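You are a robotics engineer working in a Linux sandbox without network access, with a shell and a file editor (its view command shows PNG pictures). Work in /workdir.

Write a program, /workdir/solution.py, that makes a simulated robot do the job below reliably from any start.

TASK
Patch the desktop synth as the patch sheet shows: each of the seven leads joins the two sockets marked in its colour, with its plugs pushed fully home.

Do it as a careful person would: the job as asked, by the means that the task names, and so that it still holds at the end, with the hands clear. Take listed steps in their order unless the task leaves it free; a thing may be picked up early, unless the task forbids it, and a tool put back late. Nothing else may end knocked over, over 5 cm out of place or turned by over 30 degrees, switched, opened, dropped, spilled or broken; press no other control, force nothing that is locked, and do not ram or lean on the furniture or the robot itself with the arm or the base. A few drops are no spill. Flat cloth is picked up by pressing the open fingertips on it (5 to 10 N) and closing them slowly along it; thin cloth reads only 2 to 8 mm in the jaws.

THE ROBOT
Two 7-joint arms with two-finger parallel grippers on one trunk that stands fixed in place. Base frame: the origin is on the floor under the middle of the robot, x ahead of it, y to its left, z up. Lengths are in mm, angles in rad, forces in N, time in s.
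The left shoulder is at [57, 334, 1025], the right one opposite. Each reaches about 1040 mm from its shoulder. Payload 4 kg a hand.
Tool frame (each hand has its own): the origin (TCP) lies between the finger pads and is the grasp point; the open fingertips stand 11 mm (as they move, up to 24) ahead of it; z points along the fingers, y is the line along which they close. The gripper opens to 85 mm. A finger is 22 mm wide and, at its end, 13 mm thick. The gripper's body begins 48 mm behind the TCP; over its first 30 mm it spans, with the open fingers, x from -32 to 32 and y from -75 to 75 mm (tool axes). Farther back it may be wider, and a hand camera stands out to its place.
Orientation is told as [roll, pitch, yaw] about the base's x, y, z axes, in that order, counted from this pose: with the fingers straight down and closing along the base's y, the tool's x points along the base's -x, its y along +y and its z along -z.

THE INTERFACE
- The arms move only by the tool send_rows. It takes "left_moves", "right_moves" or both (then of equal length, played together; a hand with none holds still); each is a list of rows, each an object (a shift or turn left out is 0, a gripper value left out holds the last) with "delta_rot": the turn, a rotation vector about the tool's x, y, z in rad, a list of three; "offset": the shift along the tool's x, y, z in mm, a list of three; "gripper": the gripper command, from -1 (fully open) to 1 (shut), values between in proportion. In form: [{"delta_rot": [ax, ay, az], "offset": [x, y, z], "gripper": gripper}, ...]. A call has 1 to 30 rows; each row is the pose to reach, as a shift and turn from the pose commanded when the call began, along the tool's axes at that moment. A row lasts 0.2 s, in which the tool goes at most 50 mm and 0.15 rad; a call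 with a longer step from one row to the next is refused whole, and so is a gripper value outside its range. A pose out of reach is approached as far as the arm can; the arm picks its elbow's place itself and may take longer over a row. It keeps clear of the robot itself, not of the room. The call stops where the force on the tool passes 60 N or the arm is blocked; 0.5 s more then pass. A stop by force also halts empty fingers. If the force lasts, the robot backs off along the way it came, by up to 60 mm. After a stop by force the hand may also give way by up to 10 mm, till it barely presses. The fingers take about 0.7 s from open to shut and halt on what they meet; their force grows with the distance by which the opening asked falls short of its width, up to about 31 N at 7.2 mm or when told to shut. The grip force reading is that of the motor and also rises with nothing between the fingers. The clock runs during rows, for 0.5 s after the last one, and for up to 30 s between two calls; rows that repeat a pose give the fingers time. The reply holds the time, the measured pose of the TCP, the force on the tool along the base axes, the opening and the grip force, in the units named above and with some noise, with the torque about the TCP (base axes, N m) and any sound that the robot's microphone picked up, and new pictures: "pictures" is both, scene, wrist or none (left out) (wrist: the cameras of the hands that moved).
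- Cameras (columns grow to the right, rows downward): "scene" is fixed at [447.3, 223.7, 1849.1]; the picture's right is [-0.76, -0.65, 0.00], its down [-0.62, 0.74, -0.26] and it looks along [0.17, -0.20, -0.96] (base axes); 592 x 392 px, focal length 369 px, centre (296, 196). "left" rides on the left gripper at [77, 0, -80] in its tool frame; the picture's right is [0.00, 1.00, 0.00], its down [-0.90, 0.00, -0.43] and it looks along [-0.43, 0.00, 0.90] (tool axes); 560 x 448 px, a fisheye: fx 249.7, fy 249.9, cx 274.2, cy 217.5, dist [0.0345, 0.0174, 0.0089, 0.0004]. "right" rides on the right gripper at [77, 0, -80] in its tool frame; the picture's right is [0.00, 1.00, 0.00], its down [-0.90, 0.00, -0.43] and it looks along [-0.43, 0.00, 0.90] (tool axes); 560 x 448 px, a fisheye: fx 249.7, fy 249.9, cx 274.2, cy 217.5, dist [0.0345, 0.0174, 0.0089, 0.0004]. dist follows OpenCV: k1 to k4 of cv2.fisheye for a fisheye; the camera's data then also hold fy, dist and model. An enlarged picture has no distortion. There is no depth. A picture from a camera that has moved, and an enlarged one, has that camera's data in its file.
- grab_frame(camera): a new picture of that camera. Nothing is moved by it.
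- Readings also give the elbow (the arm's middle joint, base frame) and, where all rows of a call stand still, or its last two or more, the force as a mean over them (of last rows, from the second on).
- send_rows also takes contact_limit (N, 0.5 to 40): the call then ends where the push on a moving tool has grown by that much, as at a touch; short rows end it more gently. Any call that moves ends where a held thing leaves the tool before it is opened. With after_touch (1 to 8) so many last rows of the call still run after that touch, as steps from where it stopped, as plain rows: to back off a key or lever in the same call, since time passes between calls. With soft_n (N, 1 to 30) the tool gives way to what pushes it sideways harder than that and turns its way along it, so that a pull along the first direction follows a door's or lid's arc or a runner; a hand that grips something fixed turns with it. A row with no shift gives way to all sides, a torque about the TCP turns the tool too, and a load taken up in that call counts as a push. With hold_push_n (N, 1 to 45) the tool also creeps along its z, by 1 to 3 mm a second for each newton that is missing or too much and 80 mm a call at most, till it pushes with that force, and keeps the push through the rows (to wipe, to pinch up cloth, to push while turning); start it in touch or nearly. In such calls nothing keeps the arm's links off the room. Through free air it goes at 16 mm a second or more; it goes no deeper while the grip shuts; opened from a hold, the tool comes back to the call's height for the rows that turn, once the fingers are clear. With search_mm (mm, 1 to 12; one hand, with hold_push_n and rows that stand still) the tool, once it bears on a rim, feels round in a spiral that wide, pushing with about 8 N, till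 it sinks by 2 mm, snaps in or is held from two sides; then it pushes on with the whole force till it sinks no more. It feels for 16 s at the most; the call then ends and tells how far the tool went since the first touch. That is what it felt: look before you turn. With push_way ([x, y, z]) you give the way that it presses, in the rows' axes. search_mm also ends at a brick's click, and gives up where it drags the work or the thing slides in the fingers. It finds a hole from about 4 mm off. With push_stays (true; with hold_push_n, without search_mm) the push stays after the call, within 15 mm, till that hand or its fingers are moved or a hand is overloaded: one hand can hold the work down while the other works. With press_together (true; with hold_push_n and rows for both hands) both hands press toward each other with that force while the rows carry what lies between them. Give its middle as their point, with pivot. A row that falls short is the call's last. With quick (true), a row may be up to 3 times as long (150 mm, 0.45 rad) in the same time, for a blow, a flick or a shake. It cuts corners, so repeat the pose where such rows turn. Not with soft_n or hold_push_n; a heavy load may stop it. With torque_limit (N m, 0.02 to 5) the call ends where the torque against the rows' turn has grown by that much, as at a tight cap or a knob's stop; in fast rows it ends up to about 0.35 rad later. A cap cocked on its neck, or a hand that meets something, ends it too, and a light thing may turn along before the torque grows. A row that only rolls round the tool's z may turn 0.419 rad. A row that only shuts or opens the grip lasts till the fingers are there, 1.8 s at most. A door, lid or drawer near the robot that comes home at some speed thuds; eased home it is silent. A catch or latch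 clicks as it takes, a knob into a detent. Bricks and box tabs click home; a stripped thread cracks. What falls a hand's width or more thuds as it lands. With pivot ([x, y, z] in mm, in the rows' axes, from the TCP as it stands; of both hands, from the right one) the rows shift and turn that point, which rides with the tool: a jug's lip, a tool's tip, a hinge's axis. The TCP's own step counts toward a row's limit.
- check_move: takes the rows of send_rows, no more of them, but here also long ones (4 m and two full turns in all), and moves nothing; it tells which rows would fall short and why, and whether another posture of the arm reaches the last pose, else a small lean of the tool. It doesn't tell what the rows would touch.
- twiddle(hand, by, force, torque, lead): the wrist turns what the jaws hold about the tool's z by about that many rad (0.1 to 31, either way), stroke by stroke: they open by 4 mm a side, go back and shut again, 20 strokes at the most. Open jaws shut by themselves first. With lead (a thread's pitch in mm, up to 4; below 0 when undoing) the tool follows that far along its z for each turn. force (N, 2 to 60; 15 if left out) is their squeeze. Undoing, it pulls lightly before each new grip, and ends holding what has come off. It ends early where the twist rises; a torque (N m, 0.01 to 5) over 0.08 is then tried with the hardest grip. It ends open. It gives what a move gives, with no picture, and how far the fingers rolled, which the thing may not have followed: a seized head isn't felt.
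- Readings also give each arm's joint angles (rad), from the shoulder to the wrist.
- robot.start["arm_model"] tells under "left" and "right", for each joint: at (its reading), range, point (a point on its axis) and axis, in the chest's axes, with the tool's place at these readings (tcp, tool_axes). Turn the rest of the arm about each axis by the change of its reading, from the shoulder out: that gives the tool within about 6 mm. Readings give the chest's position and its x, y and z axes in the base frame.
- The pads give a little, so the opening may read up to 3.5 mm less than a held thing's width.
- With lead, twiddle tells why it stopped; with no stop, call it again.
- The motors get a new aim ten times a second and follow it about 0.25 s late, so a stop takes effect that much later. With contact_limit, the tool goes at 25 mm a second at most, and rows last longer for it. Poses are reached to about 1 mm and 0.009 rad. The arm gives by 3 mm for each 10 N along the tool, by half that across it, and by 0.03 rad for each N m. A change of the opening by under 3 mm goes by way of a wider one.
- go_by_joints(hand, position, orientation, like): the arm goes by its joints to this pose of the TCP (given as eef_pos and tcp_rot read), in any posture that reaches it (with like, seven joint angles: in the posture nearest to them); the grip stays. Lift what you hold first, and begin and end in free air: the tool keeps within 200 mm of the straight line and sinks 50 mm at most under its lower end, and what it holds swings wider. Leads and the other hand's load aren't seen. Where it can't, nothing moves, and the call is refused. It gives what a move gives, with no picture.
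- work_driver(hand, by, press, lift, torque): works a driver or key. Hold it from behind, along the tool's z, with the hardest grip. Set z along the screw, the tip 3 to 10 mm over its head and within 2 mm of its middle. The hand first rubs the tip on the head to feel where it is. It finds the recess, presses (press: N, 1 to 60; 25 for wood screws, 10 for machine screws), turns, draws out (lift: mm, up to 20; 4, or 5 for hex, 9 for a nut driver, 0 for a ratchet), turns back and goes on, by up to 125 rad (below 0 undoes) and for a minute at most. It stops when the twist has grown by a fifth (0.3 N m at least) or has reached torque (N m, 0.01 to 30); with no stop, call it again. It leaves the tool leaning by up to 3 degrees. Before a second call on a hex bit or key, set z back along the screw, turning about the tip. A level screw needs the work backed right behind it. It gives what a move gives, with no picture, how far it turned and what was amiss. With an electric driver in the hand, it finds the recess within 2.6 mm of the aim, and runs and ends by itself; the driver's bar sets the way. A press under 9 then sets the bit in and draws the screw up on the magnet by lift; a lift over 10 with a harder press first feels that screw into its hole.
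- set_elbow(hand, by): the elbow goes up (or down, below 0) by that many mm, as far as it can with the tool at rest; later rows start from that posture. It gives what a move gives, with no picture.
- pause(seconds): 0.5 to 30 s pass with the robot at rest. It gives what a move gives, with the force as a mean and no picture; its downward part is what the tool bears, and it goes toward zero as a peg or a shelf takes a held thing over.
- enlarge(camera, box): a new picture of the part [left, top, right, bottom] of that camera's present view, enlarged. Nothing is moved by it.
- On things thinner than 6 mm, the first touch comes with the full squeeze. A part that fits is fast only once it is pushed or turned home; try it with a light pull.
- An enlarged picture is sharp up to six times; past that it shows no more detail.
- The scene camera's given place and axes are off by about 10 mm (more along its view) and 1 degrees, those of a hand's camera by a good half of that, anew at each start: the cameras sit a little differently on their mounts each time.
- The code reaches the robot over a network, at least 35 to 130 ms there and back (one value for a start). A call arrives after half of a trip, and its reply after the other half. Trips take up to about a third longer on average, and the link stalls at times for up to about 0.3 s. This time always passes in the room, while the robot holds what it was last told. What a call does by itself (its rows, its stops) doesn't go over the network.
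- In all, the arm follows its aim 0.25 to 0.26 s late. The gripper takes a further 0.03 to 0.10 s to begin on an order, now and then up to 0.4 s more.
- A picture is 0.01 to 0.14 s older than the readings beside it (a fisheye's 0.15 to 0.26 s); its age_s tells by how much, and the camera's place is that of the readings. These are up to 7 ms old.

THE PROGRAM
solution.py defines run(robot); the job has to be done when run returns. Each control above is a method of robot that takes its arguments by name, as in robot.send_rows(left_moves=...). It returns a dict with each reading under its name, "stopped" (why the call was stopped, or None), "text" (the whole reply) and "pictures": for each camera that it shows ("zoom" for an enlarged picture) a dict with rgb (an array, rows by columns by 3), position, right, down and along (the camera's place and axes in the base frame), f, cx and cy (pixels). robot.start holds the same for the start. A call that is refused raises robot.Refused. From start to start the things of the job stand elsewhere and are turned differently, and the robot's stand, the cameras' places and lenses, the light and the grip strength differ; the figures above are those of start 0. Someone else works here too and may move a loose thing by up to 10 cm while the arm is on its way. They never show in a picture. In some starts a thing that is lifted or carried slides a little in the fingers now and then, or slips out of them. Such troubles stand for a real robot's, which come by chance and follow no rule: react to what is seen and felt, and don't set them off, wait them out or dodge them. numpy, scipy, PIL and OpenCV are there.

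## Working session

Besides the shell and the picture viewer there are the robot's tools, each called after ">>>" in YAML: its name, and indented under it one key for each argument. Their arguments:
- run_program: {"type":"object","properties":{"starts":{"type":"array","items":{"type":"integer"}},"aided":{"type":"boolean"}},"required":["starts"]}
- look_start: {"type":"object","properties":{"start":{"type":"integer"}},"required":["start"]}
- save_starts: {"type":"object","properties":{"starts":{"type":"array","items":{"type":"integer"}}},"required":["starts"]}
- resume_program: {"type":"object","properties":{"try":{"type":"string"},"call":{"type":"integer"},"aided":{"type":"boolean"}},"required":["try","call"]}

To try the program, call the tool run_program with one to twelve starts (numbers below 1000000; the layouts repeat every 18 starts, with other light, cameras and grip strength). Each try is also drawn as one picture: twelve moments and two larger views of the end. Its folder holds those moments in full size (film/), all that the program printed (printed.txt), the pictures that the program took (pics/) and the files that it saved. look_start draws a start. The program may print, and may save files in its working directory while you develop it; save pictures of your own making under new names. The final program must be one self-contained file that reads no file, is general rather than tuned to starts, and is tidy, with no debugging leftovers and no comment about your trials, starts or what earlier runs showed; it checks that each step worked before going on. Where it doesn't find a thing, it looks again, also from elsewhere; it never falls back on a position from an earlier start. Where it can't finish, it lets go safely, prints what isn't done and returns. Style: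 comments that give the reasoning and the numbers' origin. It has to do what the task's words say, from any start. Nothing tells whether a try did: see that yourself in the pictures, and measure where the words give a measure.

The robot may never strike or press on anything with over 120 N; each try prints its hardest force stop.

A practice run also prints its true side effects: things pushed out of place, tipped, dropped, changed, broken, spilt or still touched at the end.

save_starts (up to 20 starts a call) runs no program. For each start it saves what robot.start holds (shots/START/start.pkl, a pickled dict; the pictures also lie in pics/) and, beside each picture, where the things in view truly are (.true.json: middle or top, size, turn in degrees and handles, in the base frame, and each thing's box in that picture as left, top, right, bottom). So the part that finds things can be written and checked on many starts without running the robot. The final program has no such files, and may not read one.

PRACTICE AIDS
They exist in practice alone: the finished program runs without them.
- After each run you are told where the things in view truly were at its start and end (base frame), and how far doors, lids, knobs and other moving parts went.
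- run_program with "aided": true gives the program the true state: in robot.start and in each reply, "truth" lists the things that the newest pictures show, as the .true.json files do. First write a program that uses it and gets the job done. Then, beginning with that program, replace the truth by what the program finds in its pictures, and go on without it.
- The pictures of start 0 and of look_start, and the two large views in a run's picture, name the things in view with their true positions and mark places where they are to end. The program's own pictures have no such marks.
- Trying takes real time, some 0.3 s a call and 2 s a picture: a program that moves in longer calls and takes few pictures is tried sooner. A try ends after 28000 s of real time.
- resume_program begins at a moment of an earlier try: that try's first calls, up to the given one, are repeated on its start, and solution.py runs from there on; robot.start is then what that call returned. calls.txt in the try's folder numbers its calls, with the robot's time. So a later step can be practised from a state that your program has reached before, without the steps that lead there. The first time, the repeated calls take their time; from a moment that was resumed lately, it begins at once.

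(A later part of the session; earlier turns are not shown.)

```bash
cd /workdir; ls dev; wc -l dev/p*.py solution.py
```

```text
b.sh
cam0.py
dbg.py
ds.py
e1.py
e2.py
e3.py
e4.py
e5.py
e6.py
e7.py
e8.py
e9.py
k1.py
kin0.py
lib0.py
mont.py
old011
old012
p1_base.py
p2_arm.py
p3_view.py
p4_plug.py
p4b_sheet.py
p5_move.py
p6_survey.py
p7_hand.py
p7_job.py
p7_old.py
p8_job.py
p9_run.py
pl.py
seg.sh
sol012.py
t1.py
t10.py
t11.py
t12.py
t13.py
t14.py
t15.py
t2.py
t20.py
t21.py
t22.py
t23.py
t24.py
t25.py
t3.py
t4.py
t5.py
t6.py
t7.py
t8.py
t9.py
tl.py
vis0.py
    68 dev/p1_base.py
   140 dev/p2_arm.py
   157 dev/p3_view.py
   236 dev/p4_plug.py
    61 dev/p4b_sheet.py
   253 dev/p5_move.py
   189 dev/p6_survey.py
   371 dev/p7_hand.py
   325 dev/p7_job.py
   325 dev/p7_old.py
   376 dev/p8_job.py
    17 dev/p9_run.py
     5 dev/pl.py
  1929 solution.py
  4452 total
```

```bash
cd /workdir; cat dev/p8_job.py
```

```text
# --------------------------------------------------------------------------- plugging in

ENTRY_DEPTH = 13.0                         # the pin slides in that far before the contact spring holds it up
HOME = 2.5                                 # mm over the socket up to which a picture counts a plug as home
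PLAY = 24.0                                # an opening that frees a barrel but fits between its neighbours
# Places (ahead, aside) at which the pin is tried. The funnel takes a pin that is 3 mm off. What is least
# sure is the pin's distance from the camera, and the closing pads tend to nudge the plug ahead.
TOUCHES = ((-1, 0), (-4, 0), (2.5, 0), (-7, 0), (5.5, 0), (-1, 3), (-1, -3), (-10, 0), (8.5, 0))
# Pushes as (mm by which the grasp is raised, mm that the rows go past home, N that end them). The spring
# gives at about 15 N, the arm yields 0.9 mm for each newton, and a weak grip slides from 20 N on.
PUSHES = ((0, 14, 22), (7, 14, 24), (8, 26, 36))
# Balls (x, y, z, radius; tool frame) on the closed hand that come nearest to the panel:
# knuckles, finger joints, outer links and camera.
UNDERSIDE = np.array([[12, 14, -25, 8], [12, -14, -25, 8], [6, 33, -26, 10], [6, -33, -26, 10],
                      [6, 44, -45, 10], [6, -44, -45, 10], [77, 0, -88, 24]], float)
TAIL_HEIGHT = 8 - RELIEF                   # a plugged plug, with its cable bent over its tail


class Patcher(Handler):
    """Plugs the leads in, one plug after the other, and puts right what went wrong on the way."""

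    def __init__(self, robot):
        super().__init__(robot)
        self.proud = set()                 # sockets whose plug is in, but not known to be home
        self.synth_in_doubt = False        # whether to look for the synth before the next step
        self.synth_checked = False         # whether that was done since a pin last touched it

    # ---- planning

    def sockets_of(self, colour):
        """Each hand serves the socket on its side."""
        return dict(zip(HANDS, sorted(self.patch[colour], key=lambda k: -self.sockets()[k][1])))

    def in_the_way(self, k, others, lean, heading):
        """By how many mm the plugs in the other sockets would hold a hand up at socket k."""
        sockets = self.sockets()
        balls = sockets[k] - PAD_ON * UP + (UNDERSIDE[:, :3] - PAD_AT) @ tool_axes(lean, heading).T
        tails, radii = sockets[list(others)] + TAIL_HEIGHT * UP, UNDERSIDE[:, 3]
        apart = np.maximum(np.linalg.norm((balls - tails[:, None])[..., :2], axis=-1) - radii, 0)
        return np.sum(np.maximum(tails[:, 2:] - balls[:, 2] + radii, 0) * np.exp(-(apart / 8) ** 2))

    def plan_socket(self, h, k):
        """(lean, heading) for a socket. Steep fingers clear the plugs in front best, but with less than
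        38 degrees the gripper's body touches the plug's cable; far sockets need more lean."""
        socket, options = self.sockets()[k], []
        leans = [self.pitch(h)] if self.well_held(h) else (38, 41, 44, 47, 50)
        for lean, inward in itertools.product(leans, (5, 10, 15, 22, 30, 40)):
            heading = self.heading(h, socket, inward)
            R = tool_axes(lean, heading)
            p = socket - PAD_ON * UP - R @ PAD_AT
            cost = max(self.posture(h, p + shift, R, other=(), stay=0)[0] for shift in (
                12 * R[:, 2], [8, -SIDE[h] * 5, CARRY_HEIGHT], -100 * R[:, 2]))      # in, above and drawn back
            cost += 0.03 * self.in_the_way(k, set(self.seated) - {k}, lean, heading)
            options.append((cost + 0.04 * lean + ((-SIDE[h] * heading - 40) / 28) ** 2, lean, heading))
        if min(options)[0] < UNFIT:
            return min(options)[1:]
        if not self.well_held(h):
            raise Trouble(f"the {h} hand cannot reach the socket at {socket.round()}")
        self.held[h].score = 0.0           # not with the plug held at this angle
        return self.plan_socket(h, k)

    def lead_order(self):
        """The sheet leaves the order free. Leads are taken before other loops droop over them,
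        and as few plugs as may be stand in the hands' way."""
        places, costs = self.sockets(), {}
        plans = {k: self.plan_socket(h, k) for colour in COLOURS for h, k in self.sockets_of(colour).items()}
        for early, late in itertools.permutations(COLOURS, 2):
            lying = [plug.at for plug in self.lying.get(late, [])]
            gap = min([np.linalg.norm(at - places[j]) for at in lying for j in self.patch[early]], default=np.inf)
            costs[early, late] = (5.0 * any(abs(self.room.to_synth(at)[1]) < SYNTH_BOX[2] for at in lying)
                                  + 3 * np.clip((220 - gap) / 80, 0, 1)
                                  + sum(0.1 * self.in_the_way(k, self.patch[early], *plans[k]) for k in self.patch[late]))
        return min(itertools.permutations(COLOURS),
                   key=lambda order: sum(costs[pair] for pair in itertools.combinations(order, 2)))

    # ---- looking

    def check_synth(self):
        empty = [h for h in HANDS if h not in self.held]
        if empty:
            h = min(empty, key=lambda h: -SIDE[h] * self.room.synth[1])
            for k in empty:
                self.rest(k)
        else:
            h = HANDS[int(self.room.synth[1] > self.poses["left"][0][1] - 60)]
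            self.carry(np.clip(self.room.synth[1], -100, 100))
        self.follow_synth(h)
        self.synth_in_doubt, self.synth_checked = False, True

    def measure_in_hand(self, h, colour, view):
        """The plug may have slid between the pads. Along its axis that shows clearly; toward the camera
        only a large slide does, and its pitch is left as it was seen from two sides."""
        p, R = view.tool_pose()
        old = self.held[h]
        frame = np.array([old.way, np.cross([0, 1, 0], old.way), [0, 1, 0]])
        slides = np.array(list(itertools.product(np.arange(-14, 14.1), np.arange(-9, 9.1, 1.5), [0])))
        scores = pattern_scores(view, colour, (old.point(MIDDLE) + slides @ frame) @ R.T + p,
                                np.tile(R @ old.way, (len(slides), 1)))
        slid = old.moved(np.eye(3), slides[np.argmax(scores - np.sum((slides / [40, 20, 1]) ** 2, 1))] @ frame)
        fits = []
        for start, spread in ((old, 0.15), (slid, 1.5)):
            def prior(at, way):
                return np.r_[frame @ ((at - p) @ R - start.at * [1, 0, 1]) / [3, spread, 1], (way @ R - old.way) / 0.005]
            fit = fit_plug(view, start.moved(R, p), prior, lambda points: behind_fingers(view.at, (p, R), points))
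            fits.append(fit.moved(R.T, -R.T @ p))
        log('  in hand', h, P3(old.at), round(self.pitch(h)), '->', [(P3(frame @ (k.at - old.at)), round(float(k.score), 2)) for k in fits], truth(self, colour))
        fit = fits[int(fits[1].score > fits[0].score + 0.2 and np.linalg.norm(fits[1].at - old.at) > 3)]
        if fit.score > 0.5:
            self.held[h] = Plug(fit.at, old.way, old.score)

    def socket_offset(self, view, socket):
        """Where this picture has the nearby rings, against the survey; None if neither they nor
        the plugs around them are where they should be."""
        sockets = self.sockets()
        near = [k for k in range(16) if np.linalg.norm(sockets[k] - socket) < 95]
        free = [k for k in near if k not in self.seated]
        offsets = [view.on_level(uv, socket[2]) - sockets[free[i]] for i, uv in ring_pixels(view, sockets[free]).items()]
        plugs = [pattern_scores(view, self.seated[k], sockets[[k]] - MIDDLE * UP, -UP[None])[0]
                 for k in near if k in self.seated]
        log('  rings', [P3(o[:2]) for o in offsets], P3(plugs + [0], 2))
        if offsets:
            return np.median(offsets, axis=0)
        return np.zeros(3) if max(plugs, default=0) > 0.7 else None

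    def standing_height(self, view, colour, socket, expected=0.0):
        """How far a plug's shoulder stands over this socket; None if no plug is seen upright there."""
        tries = np.array(list(itertools.product((-1, 0, 1), (-1, 0, 1), np.arange(-4, 28, 0.5))))
        scores = pattern_scores(view, colour, socket + tries - MIDDLE * UP, np.tile(-UP, (len(tries), 1)))
        fits = [fit_plug(view, Plug(socket + start, -UP),
                         lambda at, way: np.r_[(at - socket)[:2] / 0.4, way[:2] / 0.005],
                         lambda points: points[..., 2] < socket[2] + 1)
                for start in (expected * UP, tries[scores > scores.max() - 0.02].mean(0))]
        log('  standing', colour, round(float(scores.max()), 2), P3(tries[scores > scores.max() - 0.02].mean(0)), [(P3(f.at - socket), round(float(f.score), 2)) for f in fits], truth(self, colour))
        fit = fits[int(fits[1].score > fits[0].score + 0.08)]
        return fit.at[2] - socket[2] if fit.score > 0.5 and scores.max() > 0.25 else None

    # ---- one plug

    def depth(self, h, socket):
        return socket[2] - self.plug_in_hand(h).point(TIP)[2]

    def sink(self, h, distance, step, limit):
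        """Straight down in short rows, till the force stops it."""
        down = self.poses[h][1].T @ -UP
        rows = [{"offset": (k * down).tolist()} for k in np.linspace(0, distance, int(abs(distance) / step) + 2)[1:]]
        return self.note(self.robot.send_rows(**{h + "_moves": rows}, contact_limit=limit))

    def enter(self, h, aim, heading):
        """Find the hole by light touches."""
        p, R = self.holding(h, aim + (TIP + 5) * UP, heading)
        if self.shift(h, p, R, contact_limit=8)["stopped"]:
            p[2] = self.poses[h][0][2] + 5
        for ahead, aside in TOUCHES:
            spot = p + turn(np.radians(heading) * UP) @ [ahead, aside, 0]
            if not self.has_barrel(h) or self.depth(h, aim) < -20:
                break
            if np.linalg.norm((self.poses[h][0] - spot)[:2]) > 0.8:
                self.place(h, spot, R)
            self.sink(h, ENTRY_DEPTH - self.depth(h, aim), 2.5, 7)
            log('  entered', ahead, aside, P3(self.plug_in_hand(h).at - aim), P3(self.force(h)))
            if self.depth(h, aim) > 7 and self.has_barrel(h):
                return True
            self.shift(h, spot, speed=40)
        return False

    def note_socket(self, k, colour=None, home=False):
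        """What stands in a socket now."""
        self.proud.discard(k)
        self.seated.pop(k, None)
        if colour:
            self.seated[k] = colour
            if not home:
                self.proud.add(k)

    def grasp_standing(self, h, k, shoulder, R, higher=0):
        plug = Plug(shoulder, -UP)
        self.place(h, plug.point(PAD_ON - higher) - R @ PAD_AT, R, contact_limit=12)
        try:
            self.close_on(h, plug)
        except Trouble:
            if self.opening(h) < 1.0:
                self.note_socket(k)
            self.grip(h, PLAY)
            raise

    def press_home(self, h, colour, k, socket, lean, heading):
        """Push till the plug snaps in, and let go. A plug that is held askew jams, and the fingers may come
        to rest on its neighbours; then they take it anew, higher up, as it stands in the socket."""
        snapped, height = False, 0
        for attempt, (higher, beyond, limit) in enumerate(PUSHES):
            if attempt:
                self.grasp_standing(h, k, socket + height * UP, tool_axes(lean, heading), higher)
            reply = self.sink(h, TIP - self.depth(h, socket) + beyond, 3.0, limit)
            snapped |= "snap" in reply.get("heard", "")
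            felt = max(TIP - self.depth(h, socket), 0)
            log('  pushed', h, colour, P3(self.plug_in_hand(h).at - socket), P3(self.force(h)), 'snap', snapped, 'pitch', round(self.pitch(h)), 'heading', round(heading))
            if felt > TIP - ENTRY_DEPTH + 2 and k not in self.seated:      # the pin is not in after all
                return
            self.let_go(h, PLAY)
            seen = felt if snapped and felt < HOME else self.standing_height(
                self.look(h, Plug(socket, -UP).box(14)), colour, socket, felt)
            home = snapped if seen is None else seen < HOME and (snapped or k in self.seated)
            self.note_socket(k, colour, home)
            if home:
                return
            height = max(felt if seen is None else seen, 0)

    def lift_out(self, h, colour, k, heading):
        """Straight up: the spring lets go at 15 N, and the synth's weight holds it down."""
        socket = self.sockets()[k]
        if self.depth(h, socket) > -3:
            self.sink(h, -self.depth(h, socket) - 30, 3.0, 40)
        if self.depth(h, socket) > -3:
            self.note_socket(k, colour)
            self.let_go(h, PLAY)
            raise Trouble(f"the {colour} plug does not come out of its socket")
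        self.note_socket(k)
        self.thread({h: self.holding(h, socket + CARRY_HEIGHT * UP, heading)})

    def insert(self, h, colour, k, lean, heading):
        socket = self.sockets()[k]
        view = self.look(h, np.vstack([self.plug_in_hand(h).box(12), corners(socket, 40, 70, 0)]))
        offset = self.socket_offset(view, socket)
        if (offset is None or np.linalg.norm(offset) > 3) and not self.synth_checked:
            self.synth_in_doubt = True
            raise Trouble("the sockets are not seen where they were")
        aim = socket if offset is None else socket + offset
        self.measure_in_hand(h, colour, view)
        if not self.well_held(h):
            raise Trouble(f"the {colour} plug has slid in the {h} jaws")
        self.synth_checked = False
        if self.enter(h, aim, heading):
            self.press_home(h, colour, k, aim, lean, heading)
        if k not in self.seated:
            self.synth_in_doubt, self.held[h].score = True, 0.0
            self.lift_out(h, colour, k, heading)
            raise Trouble(f"the {colour} plug did not go into its socket")
        self.leave(h)

    def reach_standing(self, h, colour, k, lean, heading, higher=0):
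        """Grasp a plug that stands in a socket."""
        socket, R = self.sockets()[k], tool_axes(lean, heading)
        p = socket + (higher - PAD_ON) * UP - R @ PAD_AT
        if self.among_cables(h):
            self.leave(h)
        self.grip(h, PLAY + 4)
        self.jump(h, p - 150 * R[:, 2] + 20 * UP, R)
        self.thread({h: (p - 45 * R[:, 2], R)})
        height = self.standing_height(self.look(h, Plug(socket, -UP).box(16)), colour, socket) or 0.0
        self.grasp_standing(h, k, socket + height * UP, R, higher)

    def press_again(self, h, colour, k, lean, heading):
        """If that does not bring the plug home, something is under it: it is drawn, to be set in anew."""
        self.rest(OTHER[h])
        self.reach_standing(h, colour, k, lean, heading, PUSHES[1][0])
        self.press_home(h, colour, k, self.sockets()[k], lean, heading)
        if k in self.proud:
            self.reach_standing(h, colour, k, lean, heading)
            self.lift_out(h, colour, k, heading)

    # ---- one lead

    def beside(self, h, socket, heading):
        """Where a hand waits with its plug while the other one works at `socket`: the hands need
        115 mm between them, and the cable reaches that far."""
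        return self.holding(h, socket + [-15, SIDE[h] * 118, CARRY_HEIGHT], heading)

    def plug_in(self, colour, hands, sockets, plans):
        """Plug the next plug in; with two to go, the hand that waits is the one nearer the robot's middle."""
        spots = {h: self.sockets()[k] for h, k in sockets.items()}
        h = hands[0] if len(hands) == 1 else HANDS[int(spots["left"][1] + spots["right"][1] > 0)]
        goals = {h: self.holding(h, spots[h] + CARRY_HEIGHT * UP, plans[h][1])}
        if len(hands) == 1:
            self.rest(OTHER[h])
        else:
            goals[OTHER[h]] = self.beside(OTHER[h], spots[h], plans[OTHER[h]][1])
            if not all(map(self.over_synth, HANDS)):
                self.carry(0.8 * np.mean([p[1] for p, _ in goals.values()]))
        self.swivel_for(h, goals[h], self.holding(h, spots[h], plans[h][1]))
        self.thread(goals)
        self.insert(h, colour, sockets[h], *plans[h])

    def unplug(self, h, colour, sockets, plans):
        """The lead's other plug was lost or is badly held; this one is drawn to get at it again."""
        other, socket = OTHER[h], self.sockets()[sockets[h]]
        if other in self.held:
            self.thread({other: self.beside(other, socket, plans[other][1])})
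        else:
            self.rest(other)
        self.reach_standing(h, colour, sockets[h], *plans[h])
        self.lift_out(h, colour, sockets[h], plans[h][1])

    def next_step(self, colour, attempt):
        """Take whatever step the lead's present state calls for."""
        for h in HANDS:
            if h not in self.held and self.among_cables(h):
                self.leave(h)
        if self.synth_in_doubt:
            self.check_synth()
        sockets = self.sockets_of(colour)
        plans = {h: self.plan_socket(h, k) for h, k in sockets.items()}
        to_go = [h for h in HANDS if sockets[h] not in self.seated]
        unready = [h for h in to_go if not self.well_held(h)]
        if not to_go:
            h = HANDS[int(sockets["left"] not in self.proud)]
            self.press_again(h, colour, sockets[h], *plans[h])
        elif not unready:
            self.plug_in(colour, to_go, sockets, plans)
        elif len(to_go) == 1:
            self.unplug(OTHER[to_go[0]], colour, sockets, plans)
        elif not self.held:
            self.pick(colour)
        elif len(self.held) == 1:
            self.take_dangling(colour, {h: plans[h][0] for h in HANDS}, attempt)
        else:
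            self.release_to_dangle(max(unready, key=lambda h: abs(self.pitch(h))))

    def is_patched(self, colour):
        return sum(there == colour and k not in self.proud for k, there in self.seated.items()) == 2

    def patch_lead(self, colour):
        """Go on till both plugs are home, or leave the lead for a later round."""
        log('LEAD', colour, self.sockets_of(colour), 't', self.state['time'])
        self.tried, self.synth_in_doubt, troubles = [], True, 0
        for _ in range(40):
            self.check_holds(colour)
            if self.is_patched(colour) or troubles > 8:
                break
            try:
                self.next_step(colour, troubles)
            except (Trouble, self.robot.Refused) as trouble:
                troubles += 1
                print(f"{colour} lead: {trouble}")
                log('TROUBLE', colour, str(trouble)[:110], 't', self.state['time'])
                self.wait(0.8)             # jaws that have lost their plug take that long to shut
        self.put_down(colour)

    # ---- the whole patch

    def inspect(self):
        """Look at the plugs from up to four sides, and note those that stand proud or are gone."""
        doubts, proud, gone = set(self.seated), set(), set()
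        self.check_synth()
        for h, aside, inward in (("left", 70, (0, 15)), ("right", -70, (0, 15)),
                                 ("left", -50, (35, 25)), ("right", 50, (35, 25))):
            if not doubts:
                break
            self.rest(OTHER[h])
            self.open_wide(h)
            if self.view_from(h, self.room.synth[:3] + [0, aside, 20], 290, (20, 28), inward):
                view = self.look(h, corners(self.room.synth[:3] + 25 * UP, 40, 165, 25))
                for k in sorted(doubts):
                    height = self.standing_height(view, self.seated[k], self.sockets()[k])
                    if height is not None:
                        (doubts.discard if height < HOME else proud.add)(k)
                    elif ring_pixels(view, self.sockets()[[k]]):
                        gone.add(k)
        log('INSPECT doubts', doubts, 'proud', proud, 'gone', gone)
        self.proud = doubts & (proud | self.proud)
        for k in doubts & gone - proud:
            self.note_socket(k)

    def open_leads(self):
        return [colour for colour in COLOURS if not self.is_patched(colour)]

    def patch_all(self):
        order = self.lead_order()
        log('ORDER', order)
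        for _ in range(3):
            for colour in order:
                if not self.is_patched(colour):
                    self.patch_lead(colour)
            self.inspect()
            if not self.open_leads():
                break
```

```bash
cd /workdir; cat dev/p7_hand.py
```

```text
# --------------------------------------------------------------------------- taking leads

# The closed pads reach from 14 mm behind the TCP to 23.5 mm ahead of it and are 22 mm wide.
PAD_CORNER = np.array([11.0, 0.0, 23.5])
PAD_AT = np.array([0.0, 0.0, 15.0])        # where an upright plug's axis crosses the pads
PAD_ON = -28.0                             # that place on the plug: the fingertips end 15 mm above the socket
PICK_HEIGHT = 25.0                         # TCP over the desk: the fingertips stay 1.5 mm clear of it
BARREL_WIDTHS = (12.0, 15.3)               # readings with nothing but a barrel in the jaws
HANG_HEIGHT = 170.0                        # shoulder of a dangling plug over the desk: the fingers that
#                                            take it stay above the loops of the leads that are plugged in
HANG_HEADING = {"left": -75.0, "right": 75.0}     # a hand that dangles a lead points its tail across the desk
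CARRY_HEIGHT = 110.0                       # shoulder over the sockets: the pin passes over the other plugs
LANE = -103.0                              # the free strip in front of the synth, from the grid's middle


class Handler(Survey):
    """Plugs lie with their pins toward the robot, and no grasp on the desk holds them so that they can
    be stood upright over the synth. So one hand lifts a lead, the other takes the plug that dangles,
    and the first lets go and takes its own plug anew as it dangles."""

    def __init__(self, robot):
        super().__init__(robot)
        self.held = {}                     # hand: its plug in the tool frame; score 0 marks a doubtful hold
        self.tried = []                    # places where a grasp on the desk has been tried

    # ---- what the hands hold

    def has_barrel(self, h):
        return BARREL_WIDTHS[0] < self.opening(h) < BARREL_WIDTHS[1]

    def close_on(self, h, plug):
        self.grip(h, 0)
        if not self.has_barrel(h):
            raise Trouble(f"the {h} jaws closed to {self.opening(h)} mm, not on a barrel")
        p, R = self.poses[h]
        local = plug.moved(R.T, -R.T @ p)
        self.held[h] = Plug(local.at * [1, 0, 1], local.way * [1, 0, 1], 1.0)     # the pads centre it

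    def let_go(self, h, opening):
        self.grip(h, opening)
        self.held.pop(h, None)

    def check_holds(self, colour):
        """The opening tells whether a plug has slid on to its thin end or out of the jaws."""
        for h in list(self.held):
            if not 1.0 < self.opening(h) < 25:
                log('LOST', h)
                self.lying[colour] = [Plug(np.r_[self.poses[h][0][:2], self.room.desk], UP)]
                del self.held[h]
            elif not self.has_barrel(h):
                self.held[h].score = 0.0

    def pitch(self, h):
        """Degrees between the fingers and the held plug; 90 or -90 as picked from the desk."""
        return np.degrees(np.arctan2(*self.held[h].way[[0, 2]]))

    def well_held(self, h):
        """At a usable angle, with 10 mm of barrel between the pads and the fingertips behind the collar."""
        if h not in self.held or not self.held[h].score:
            return False
        plug = self.held[h]
        gripped = np.all(abs(plug.point(np.arange(BARREL, COLLAR))) < PAD_CORNER + [0, 5, 0], 1).sum()
        return 24 < self.pitch(h) < 54 and gripped >= 10 and (PAD_CORNER - plug.at) @ plug.way < COLLAR

    def plug_in_hand(self, h):
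        p, R = self.poses[h]
        return self.held[h].moved(R, p)

    def holding(self, h, at, heading, tilt=0.0):
        """The pose that puts the held plug's shoulder at `at`, upright or with its tail tilted ahead."""
        R = tool_axes(self.pitch(h) - tilt, heading)
        return at - R @ self.held[h].at, R

    def in_lane(self, y, height):
        x0, y0, _, yaw = self.room.synth
        return np.array([x0 + LANE - np.clip(y - y0, -190, 190) * np.tan(yaw), y, self.room.desk + height])

    def back_off(self, h, distance):
        p, R = self.poses[h]
        self.shift(h, p - distance * R[:, 2], speed=70)

    # ---- picking a lead up

    def crowding(self, view, plug):
        """How much of other leads, or of its own cable, lies where the fingers would close."""
        s, t = np.meshgrid(np.arange(-33, -6, 1.5), np.r_[-32:-9:1.5, 10:33:1.5])
        places = plug.point(s) + t[..., None] * np.cross(UP, plug.way) - 4 * UP
        taken = view.sample(sum(colour_map(view, colour) for colour in COLOURS), places)
        return float(np.mean(taken * np.where(abs(t) < 20, 1.5, 0.6)))

    def pick_pose(self, plug, roll):
        tail = np.degrees(np.arctan2(-plug.way[1], -plug.way[0]))
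        return np.r_[plug.point(MIDDLE)[:2], self.room.desk + PICK_HEIGHT], tool_axes(0, tail, roll)

    def best_grasp(self, view, plugs):
        options = []
        for plug, h, roll in itertools.product(plugs, HANDS, (0, 180)):
            p, R = self.pick_pose(plug, roll)
            cost, q = self.posture(h, p + 120 * UP, R, other=(), stay=0.01)
            if cost < UNFIT:
                low = self.arms[h].track(q[None], p, R)[-1]
                twist = 1 + plug.way @ level(np.radians(HANG_HEADING[h]))      # the turn that is still to come
                parts = (cost, self.burden(h, low, (), hand_gap=-12)[0], 25 * self.crowding(view, plug),
                         3 * (1 - plug.score), roll / 400, 0.3 * twist ** 2,
                         max(0, -SIDE[h] * (p[1] - self.room.synth[1])) / 150,
                         3 * sum(np.linalg.norm(p - place) < 15 for place in self.tried))
                log('   grasp', P3(p), h, roll, P3(parts, 2))
                options.append((sum(parts), len(options), h, plug, roll, q))
        if not options or min(options)[0] >= UNFIT:
            raise Trouble("no plug of the lead can be grasped where it lies")
        return min(options)[2:]

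    def see_lying(self, colour):
        """A fresh look at a lead on the desk; if it is not where it was last seen, the desk is searched."""
        y0 = self.room.synth[1]
        spots = [("right", 600, y0 - 100), ("left", 600, y0 + 130), ("left", 670, y0 + 380),
                 ("right", 670, max(y0 - 350, self.room.walls[0] + 190)), ("left", 700, y0 + 620)]
        last = self.lying[colour][0].at[1] if self.lying.get(colour) else y0
        spots.sort(key=lambda spot: abs(spot[2] - last))
        for spot in [None] + spots:
            if spot:
                self.lying[colour] = []
                self.scan(*spot, [colour])
            if self.lying.get(colour):
                middle = np.mean([plug.point(-30) for plug in self.lying[colour]], axis=0)
                h = "left" if middle[1] > y0 - 20 else "right"
                self.rest(OTHER[h])
                self.open_wide(h)
                if self.view_from(h, middle, 300, (5, 15), (20, 35, 50), above=0.25):
                    view = self.look(h, corners(middle, 115, 115, 0))
                    self.lying[colour] = self.plugs_on_desk(view, colour)
                    if self.lying[colour]:
                        return view
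        raise Trouble(f"the {colour} lead was not found")

    def pick(self, colour):
        """Take one plug from the desk, from straight above, and lift it."""
        view = self.see_lying(colour)
        h, chosen, roll, q = self.best_grasp(view, self.lying[colour])
        p, R = self.pick_pose(chosen, roll)
        self.tried.append(p)
        self.rest(OTHER[h])
        self.grip(h, 36)                   # narrow enough to pass the plug that lies 44 mm beside it
        self.jump(h, p + 120 * UP, R, q)
        view = self.look(h, corners(chosen.point(-25), 65, 65, 0))
        near = [plug for plug in self.plugs_on_desk(view, colour) if abs(plug.way @ chosen.way) > 0.9
                and np.linalg.norm(plug.point(MIDDLE) - chosen.point(MIDDLE)) < 20]
        if not near:
            raise Trouble(f"the {colour} plug is no longer where it was")
        plug = near[0]
        p, R = self.pick_pose(plug.pointed(plug.way * np.sign(plug.way @ chosen.way)), roll)
        self.place(h, p + 22 * UP, R)
        self.shift(h, p, R, contact_limit=8)
        try:
            if self.poses[h][0][2] > p[2] + 5:
                raise Trouble(f"the {h} fingers met something beside the {colour} plug")
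            self.close_on(h, plug)
        except Trouble:
            self.grip(h, 36)
            self.thread({h: (p + 120 * UP, R)})
            raise
        self.thread({h: (p + 120 * UP, R)})

    # ---- from hand to hand

    def lean_pose(self, h, p, lean, heading):
        """A pose with the held plug's tail toward the heading, whichever way round it was picked."""
        return p, tool_axes(lean, heading, 180 * (self.pitch(h) < 0))

    # The cable leaves the held plug's tail and droops. How far out and how far down
    # the free plug then hangs was measured in pictures.

    def lift_pose(self, h, y):
        """A pose, with the wrist clear of the wall, in which the lead hangs just free of the desk at y."""
        heading = HANG_HEADING[h]
        return self.lean_pose(h, self.in_lane(y, 350) - 78 * level(np.radians(heading)), 10, heading)

    def hang_pose(self, h):
        """The pose from which the free plug dangles over the lane, in front of the robot's middle."""
        heading = HANG_HEADING[h]
        spot = self.in_lane(0, HANG_HEIGHT) - 89 * level(np.radians(heading))
        if abs(self.pitch(h)) > 65:
            return self.lean_pose(h, spot + 250 * UP, 30, heading)
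        return self.holding(h, spot + 195 * UP, heading, tilt=25)

    def over_synth(self, h):
        x, y, _ = self.room.to_synth(self.plug_in_hand(h).at)
        return x > SYNTH_BOX[0] - 10 and abs(y) < SYNTH_BOX[2] + 10

    def swing_to(self, h, p, R):
        """Straight, if the elbow allows it: that keeps a hanging lead the calmest."""
        if self.swivel_for(h, (p, R)) < 12:
            self.travel({h: (p, R)}, speed=100)
        else:
            self.jump(h, p, R)

    def bring_to_lane(self, h):
        """Raise the lead till it hangs free before it is carried along the desk."""
        here, R = self.poses[h]
        stop = np.clip(here[1] - SIDE[h] * 40, self.room.walls[0] + 240, 520)
        if self.over_synth(h):
            self.thread({h: (np.r_[here[:2] - 70 * R[:2, 2], self.room.desk + 340], R)})
            self.thread({h: self.hang_pose(h)})
            return
        if SIDE[h] * stop > 40 and here[2] < self.room.desk + 180:
            self.swing_to(h, *self.lift_pose(h, stop))
        self.swing_to(h, *self.hang_pose(h))

    def see_hanging(self, h, colour, guess, margin, plane=None):
        """The dangling plug and the line of sight to it. One picture hardly tells the lean toward the
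        camera, so the `plane` in which a picture from the side showed the plug is used too."""
        view = self.look(h, guess.box(margin))
        origin = guess.point(MIDDLE)
        normal = unit((origin - view.at) * [1, 1, 0])
        ways = [turn(angle * normal) @ -UP for angle in np.radians([-24, -12, 0, 12, 24])]
        found = find_plugs(view, colour, origin, normal, ways, depths=np.linspace(-1, 1, 7) * 1.3 * margin,
                           allowed=lambda places: np.linalg.norm(places - origin, axis=1) < 2.2 * margin + 20)[:3]
        if plane is not None:              # where the colour is drowned by the background, the edges still show
            found.append(Plug(guess.at, guess.way, 0.55))
        fits = []
        for plug in found:
            fit = fit_plug(view, plug, lambda at, way: way[:2] / 0.1)
            if plane is not None:
                way = np.cross(plane, across(view.at, fit.at, fit.way)[0])
                fit = fit_plug(view, fit.pointed(way * -np.sign(way[2])),
                               lambda at, way: np.r_[way[:2] / 0.1, way @ plane / 0.008])
            fits.append(fit)
        log('  hanging', h, [(P3(f.point(PAD_ON)), P3(f.way), round(float(p.score), 2), round(float(f.score), 2)) for p, f in zip(found, fits)], truth(self, colour))
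        fits = [fit for plug, fit in zip(found, fits) if plug.score + fit.score > 1.15]
        if not fits:
            return None, None
        matches = pattern_scores(view, colour, np.array([fit.point(MIDDLE) for fit in fits]),
                                 np.array([fit.way for fit in fits]))
        fit = fits[np.argmax([fit.score for fit in fits] + 0.5 * matches)]
        return fit, unit(fit.point(PAD_ON) - view.at)

    def watch_hanging(self, h, colour, lean, attempt):
        """Watch from above and from the outer side, with the wood behind the plug, till it hangs still."""
        guess = Plug(self.in_lane(0, HANG_HEIGHT), -UP)
        heading = self.heading(h, guess.at, 22)
        back, aside, above, margin = ((55, 125, 175, 55), (85, 115, 190, 75), (70, 105, 120, 90))[attempt % 3]
        self.jump(h, guess.point(PAD_ON) + turn(np.radians(heading) * UP) @ [-back, SIDE[h] * aside, above],
                  tool_axes(lean, heading))
        last = None
        for pause in (1.0, 0.7, 1.2, 1.7, 2.2, 2.7):
            self.wait(pause)
            plug, sight = self.see_hanging(h, colour, last or guess, 30 if last else margin)
            if not plug and not last:
                return None, None
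            if plug and last:
                plane = unit(np.cross(sight, plug.way))
                if abs((plug.point([TIP, RELIEF]) - last.point([TIP, RELIEF])) @ plane).max() < 1.5:
                    return plug, plane
            last = plug
        raise Trouble(f"the dangling {colour} plug does not keep still")

    def see_settled(self, h, colour, plug, plane, tolerance):
        """The dangling plug, once it is where it was expected or has come to rest elsewhere."""
        last = plug
        for pause in (0, 1.3, 1.7, 2.1):
            if pause:
                self.wait(pause)
            seen, sight = self.see_hanging(h, colour, last, 25, plane)
            if seen:
                if (np.linalg.norm(seen.point(PAD_ON) - plug.point(PAD_ON)) < tolerance
                        or np.linalg.norm(seen.point(PAD_ON) - last.point(PAD_ON)) < 2.0):
                    return seen, sight
                last = seen
            elif pause and last is plug:
                return None, None
        raise Trouble(f"the dangling {colour} plug does not keep still")

    def take(self, h, colour, lean, plug, plane):
        """Grasp the dangling plug with leaning fingers, the camera below them. They come in along
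        their own line, so that they do not brush the cable."""
        heading = self.heading(h, self.in_lane(0, 0), 22)
        ahead = level(np.radians(heading))
        self.travel({h: (plug.point(PAD_ON) - 90 * ahead + 95 * UP, tool_axes(lean, heading))}, opening=56)
        seen, sight = self.see_settled(h, colour, plug, plane, 7)
        # This picture and the one from the side give the distance better than the plug's size in it does.
        farther = (plug.point(PAD_ON) - seen.point(PAD_ON)) @ plane / (sight @ plane) if seen else np.inf
        log('  stereo', round(farther, 1))
        if abs(farther) > 12:
            raise Trouble(f"two pictures of the dangling {colour} plug disagree")
        plug, more = seen.moved(np.eye(3), farther * sight), 0
        # The cable keeps some of its bend. Where that bows toward the hand, the pin points ahead,
        # and the hand has to lean farther or its body would push the cable away.
        bow = np.degrees(np.arcsin(np.clip(plug.way @ ahead, -0.2, 0.2)))
        for _ in range(3):
            R = tool_axes(min(lean + more + max(0.4 * bow, 0), 48) + bow, heading)
            self.travel({h: (plug.point(PAD_ON) - R @ PAD_AT, R)}, speed=70)
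            # From between the fingers the plug looks about 2 mm farther off than it is.
            expected = plug.moved(np.eye(3), 2 * ahead)
            seen, _ = self.see_settled(h, colour, expected, plane, 3.5)
            moved = seen.point(PAD_ON) - expected.point(PAD_ON) if seen else np.zeros(3)
            log('  moved', P3(moved @ turn(np.radians(heading) * UP)), 'bow', round(bow))
            if abs(moved[2]) > 4.5:        # it has slid in the other hand
                plug = plug.moved(np.eye(3), moved[2] * UP)
            elif abs(moved @ ahead) < 7:
                return self.close_on(h, plug.moved(np.eye(3), moved * (np.linalg.norm(moved) > 3.5)))
            else:
                more += 5
                self.back_off(h, 30)
        raise Trouble(f"the dangling {colour} plug moves away from the {h} hand")

    def take_dangling(self, colour, leans, attempt):
        (holder,) = self.held
        h = OTHER[holder]
        if np.linalg.norm(self.poses[holder][0] - self.hang_pose(holder)[0]) > 30:
            self.rest(h)
            self.bring_to_lane(holder)
        self.open_wide(h)
        for k in range(3):
            plug, plane = self.watch_hanging(h, colour, leans[h], attempt + k)
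            if plug:
                break
        else:
            self.check_holds(colour)
            self.put_down(colour)
            raise Trouble(f"no {colour} plug was seen dangling")
        try:
            self.take(h, colour, leans[h], plug, plane)
        except Trouble:
            self.grip(h, 56)
            self.back_off(h, 70)
            raise

    def carry(self, y):
        """Both hands, each with a plug, side by side over the lane."""
        goals = {h: self.holding(h, self.in_lane(y + SIDE[h] * 62, PANEL_HEIGHT + CARRY_HEIGHT + 30),
                                 self.heading(h, self.in_lane(y, 0), 22)) for h in HANDS}
        (self.thread if any(map(self.over_synth, HANDS)) else self.travel)(goals)

    def release_to_dangle(self, h):
        """Bring the plug to where it will hang from the other hand, so that it swings little, and open."""
        if any(map(self.over_synth, HANDS)):
            self.carry(np.mean([self.poses[k][0][1] for k in HANDS]))
        heading = self.heading(h, self.in_lane(0, 0), 25)
        p, R = self.lean_pose(h, self.in_lane(0, HANG_HEIGHT + 45) - 15 * level(np.radians(heading)), 35, heading)
        self.travel({h: (p - 18 * R[:, 2], R), OTHER[h]: self.hang_pose(OTHER[h])}, speed=90)
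        self.let_go(h, 85)
        self.back_off(h, 60)

    def bring_aside(self, h, colour):
        """Carry a lead to over the desk beside the synth, or in front of it if one plug is in."""
        self.rest(OTHER[h])
        if colour in self.seated.values():
            here, R = self.poses[h]
            self.thread({h: (self.in_lane(here[1], here[2] - self.room.desk), R)})
        else:
            self.bring_to_lane(h)
            p, R = self.lift_pose(h, max(self.room.synth[1] + SIDE[h] * 290, self.room.walls[0] + 240))
            self.swing_to(h, p, R)
            self.travel({h: (np.array([p[0] + 90, p[1], self.room.desk + 100]), R)}, speed=80)

    def put_down(self, colour):
        """Lay down the lead that is in the hands; if they cannot carry it aside, where they are."""
        try:
            if len(self.held) == 2:
                self.release_to_dangle(max(HANDS, key=lambda h: abs(self.pitch(h))))
            for h in self.held:
                self.bring_aside(h, colour)
        except Trouble as trouble:
            print(f"The {colour} lead is put down where it is: {trouble}")
        for h in list(self.held):
            low = np.r_[self.poses[h][0][:2], self.room.desk + PICK_HEIGHT + 3]
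            self.shift(h, low, contact_limit=4)
            self.lying[colour] = [Plug(low, UP)]
            self.let_go(h, 40)
            self.shift(h, self.poses[h][0] - 120 * self.poses[h][1][:, 2], contact_limit=6)
```

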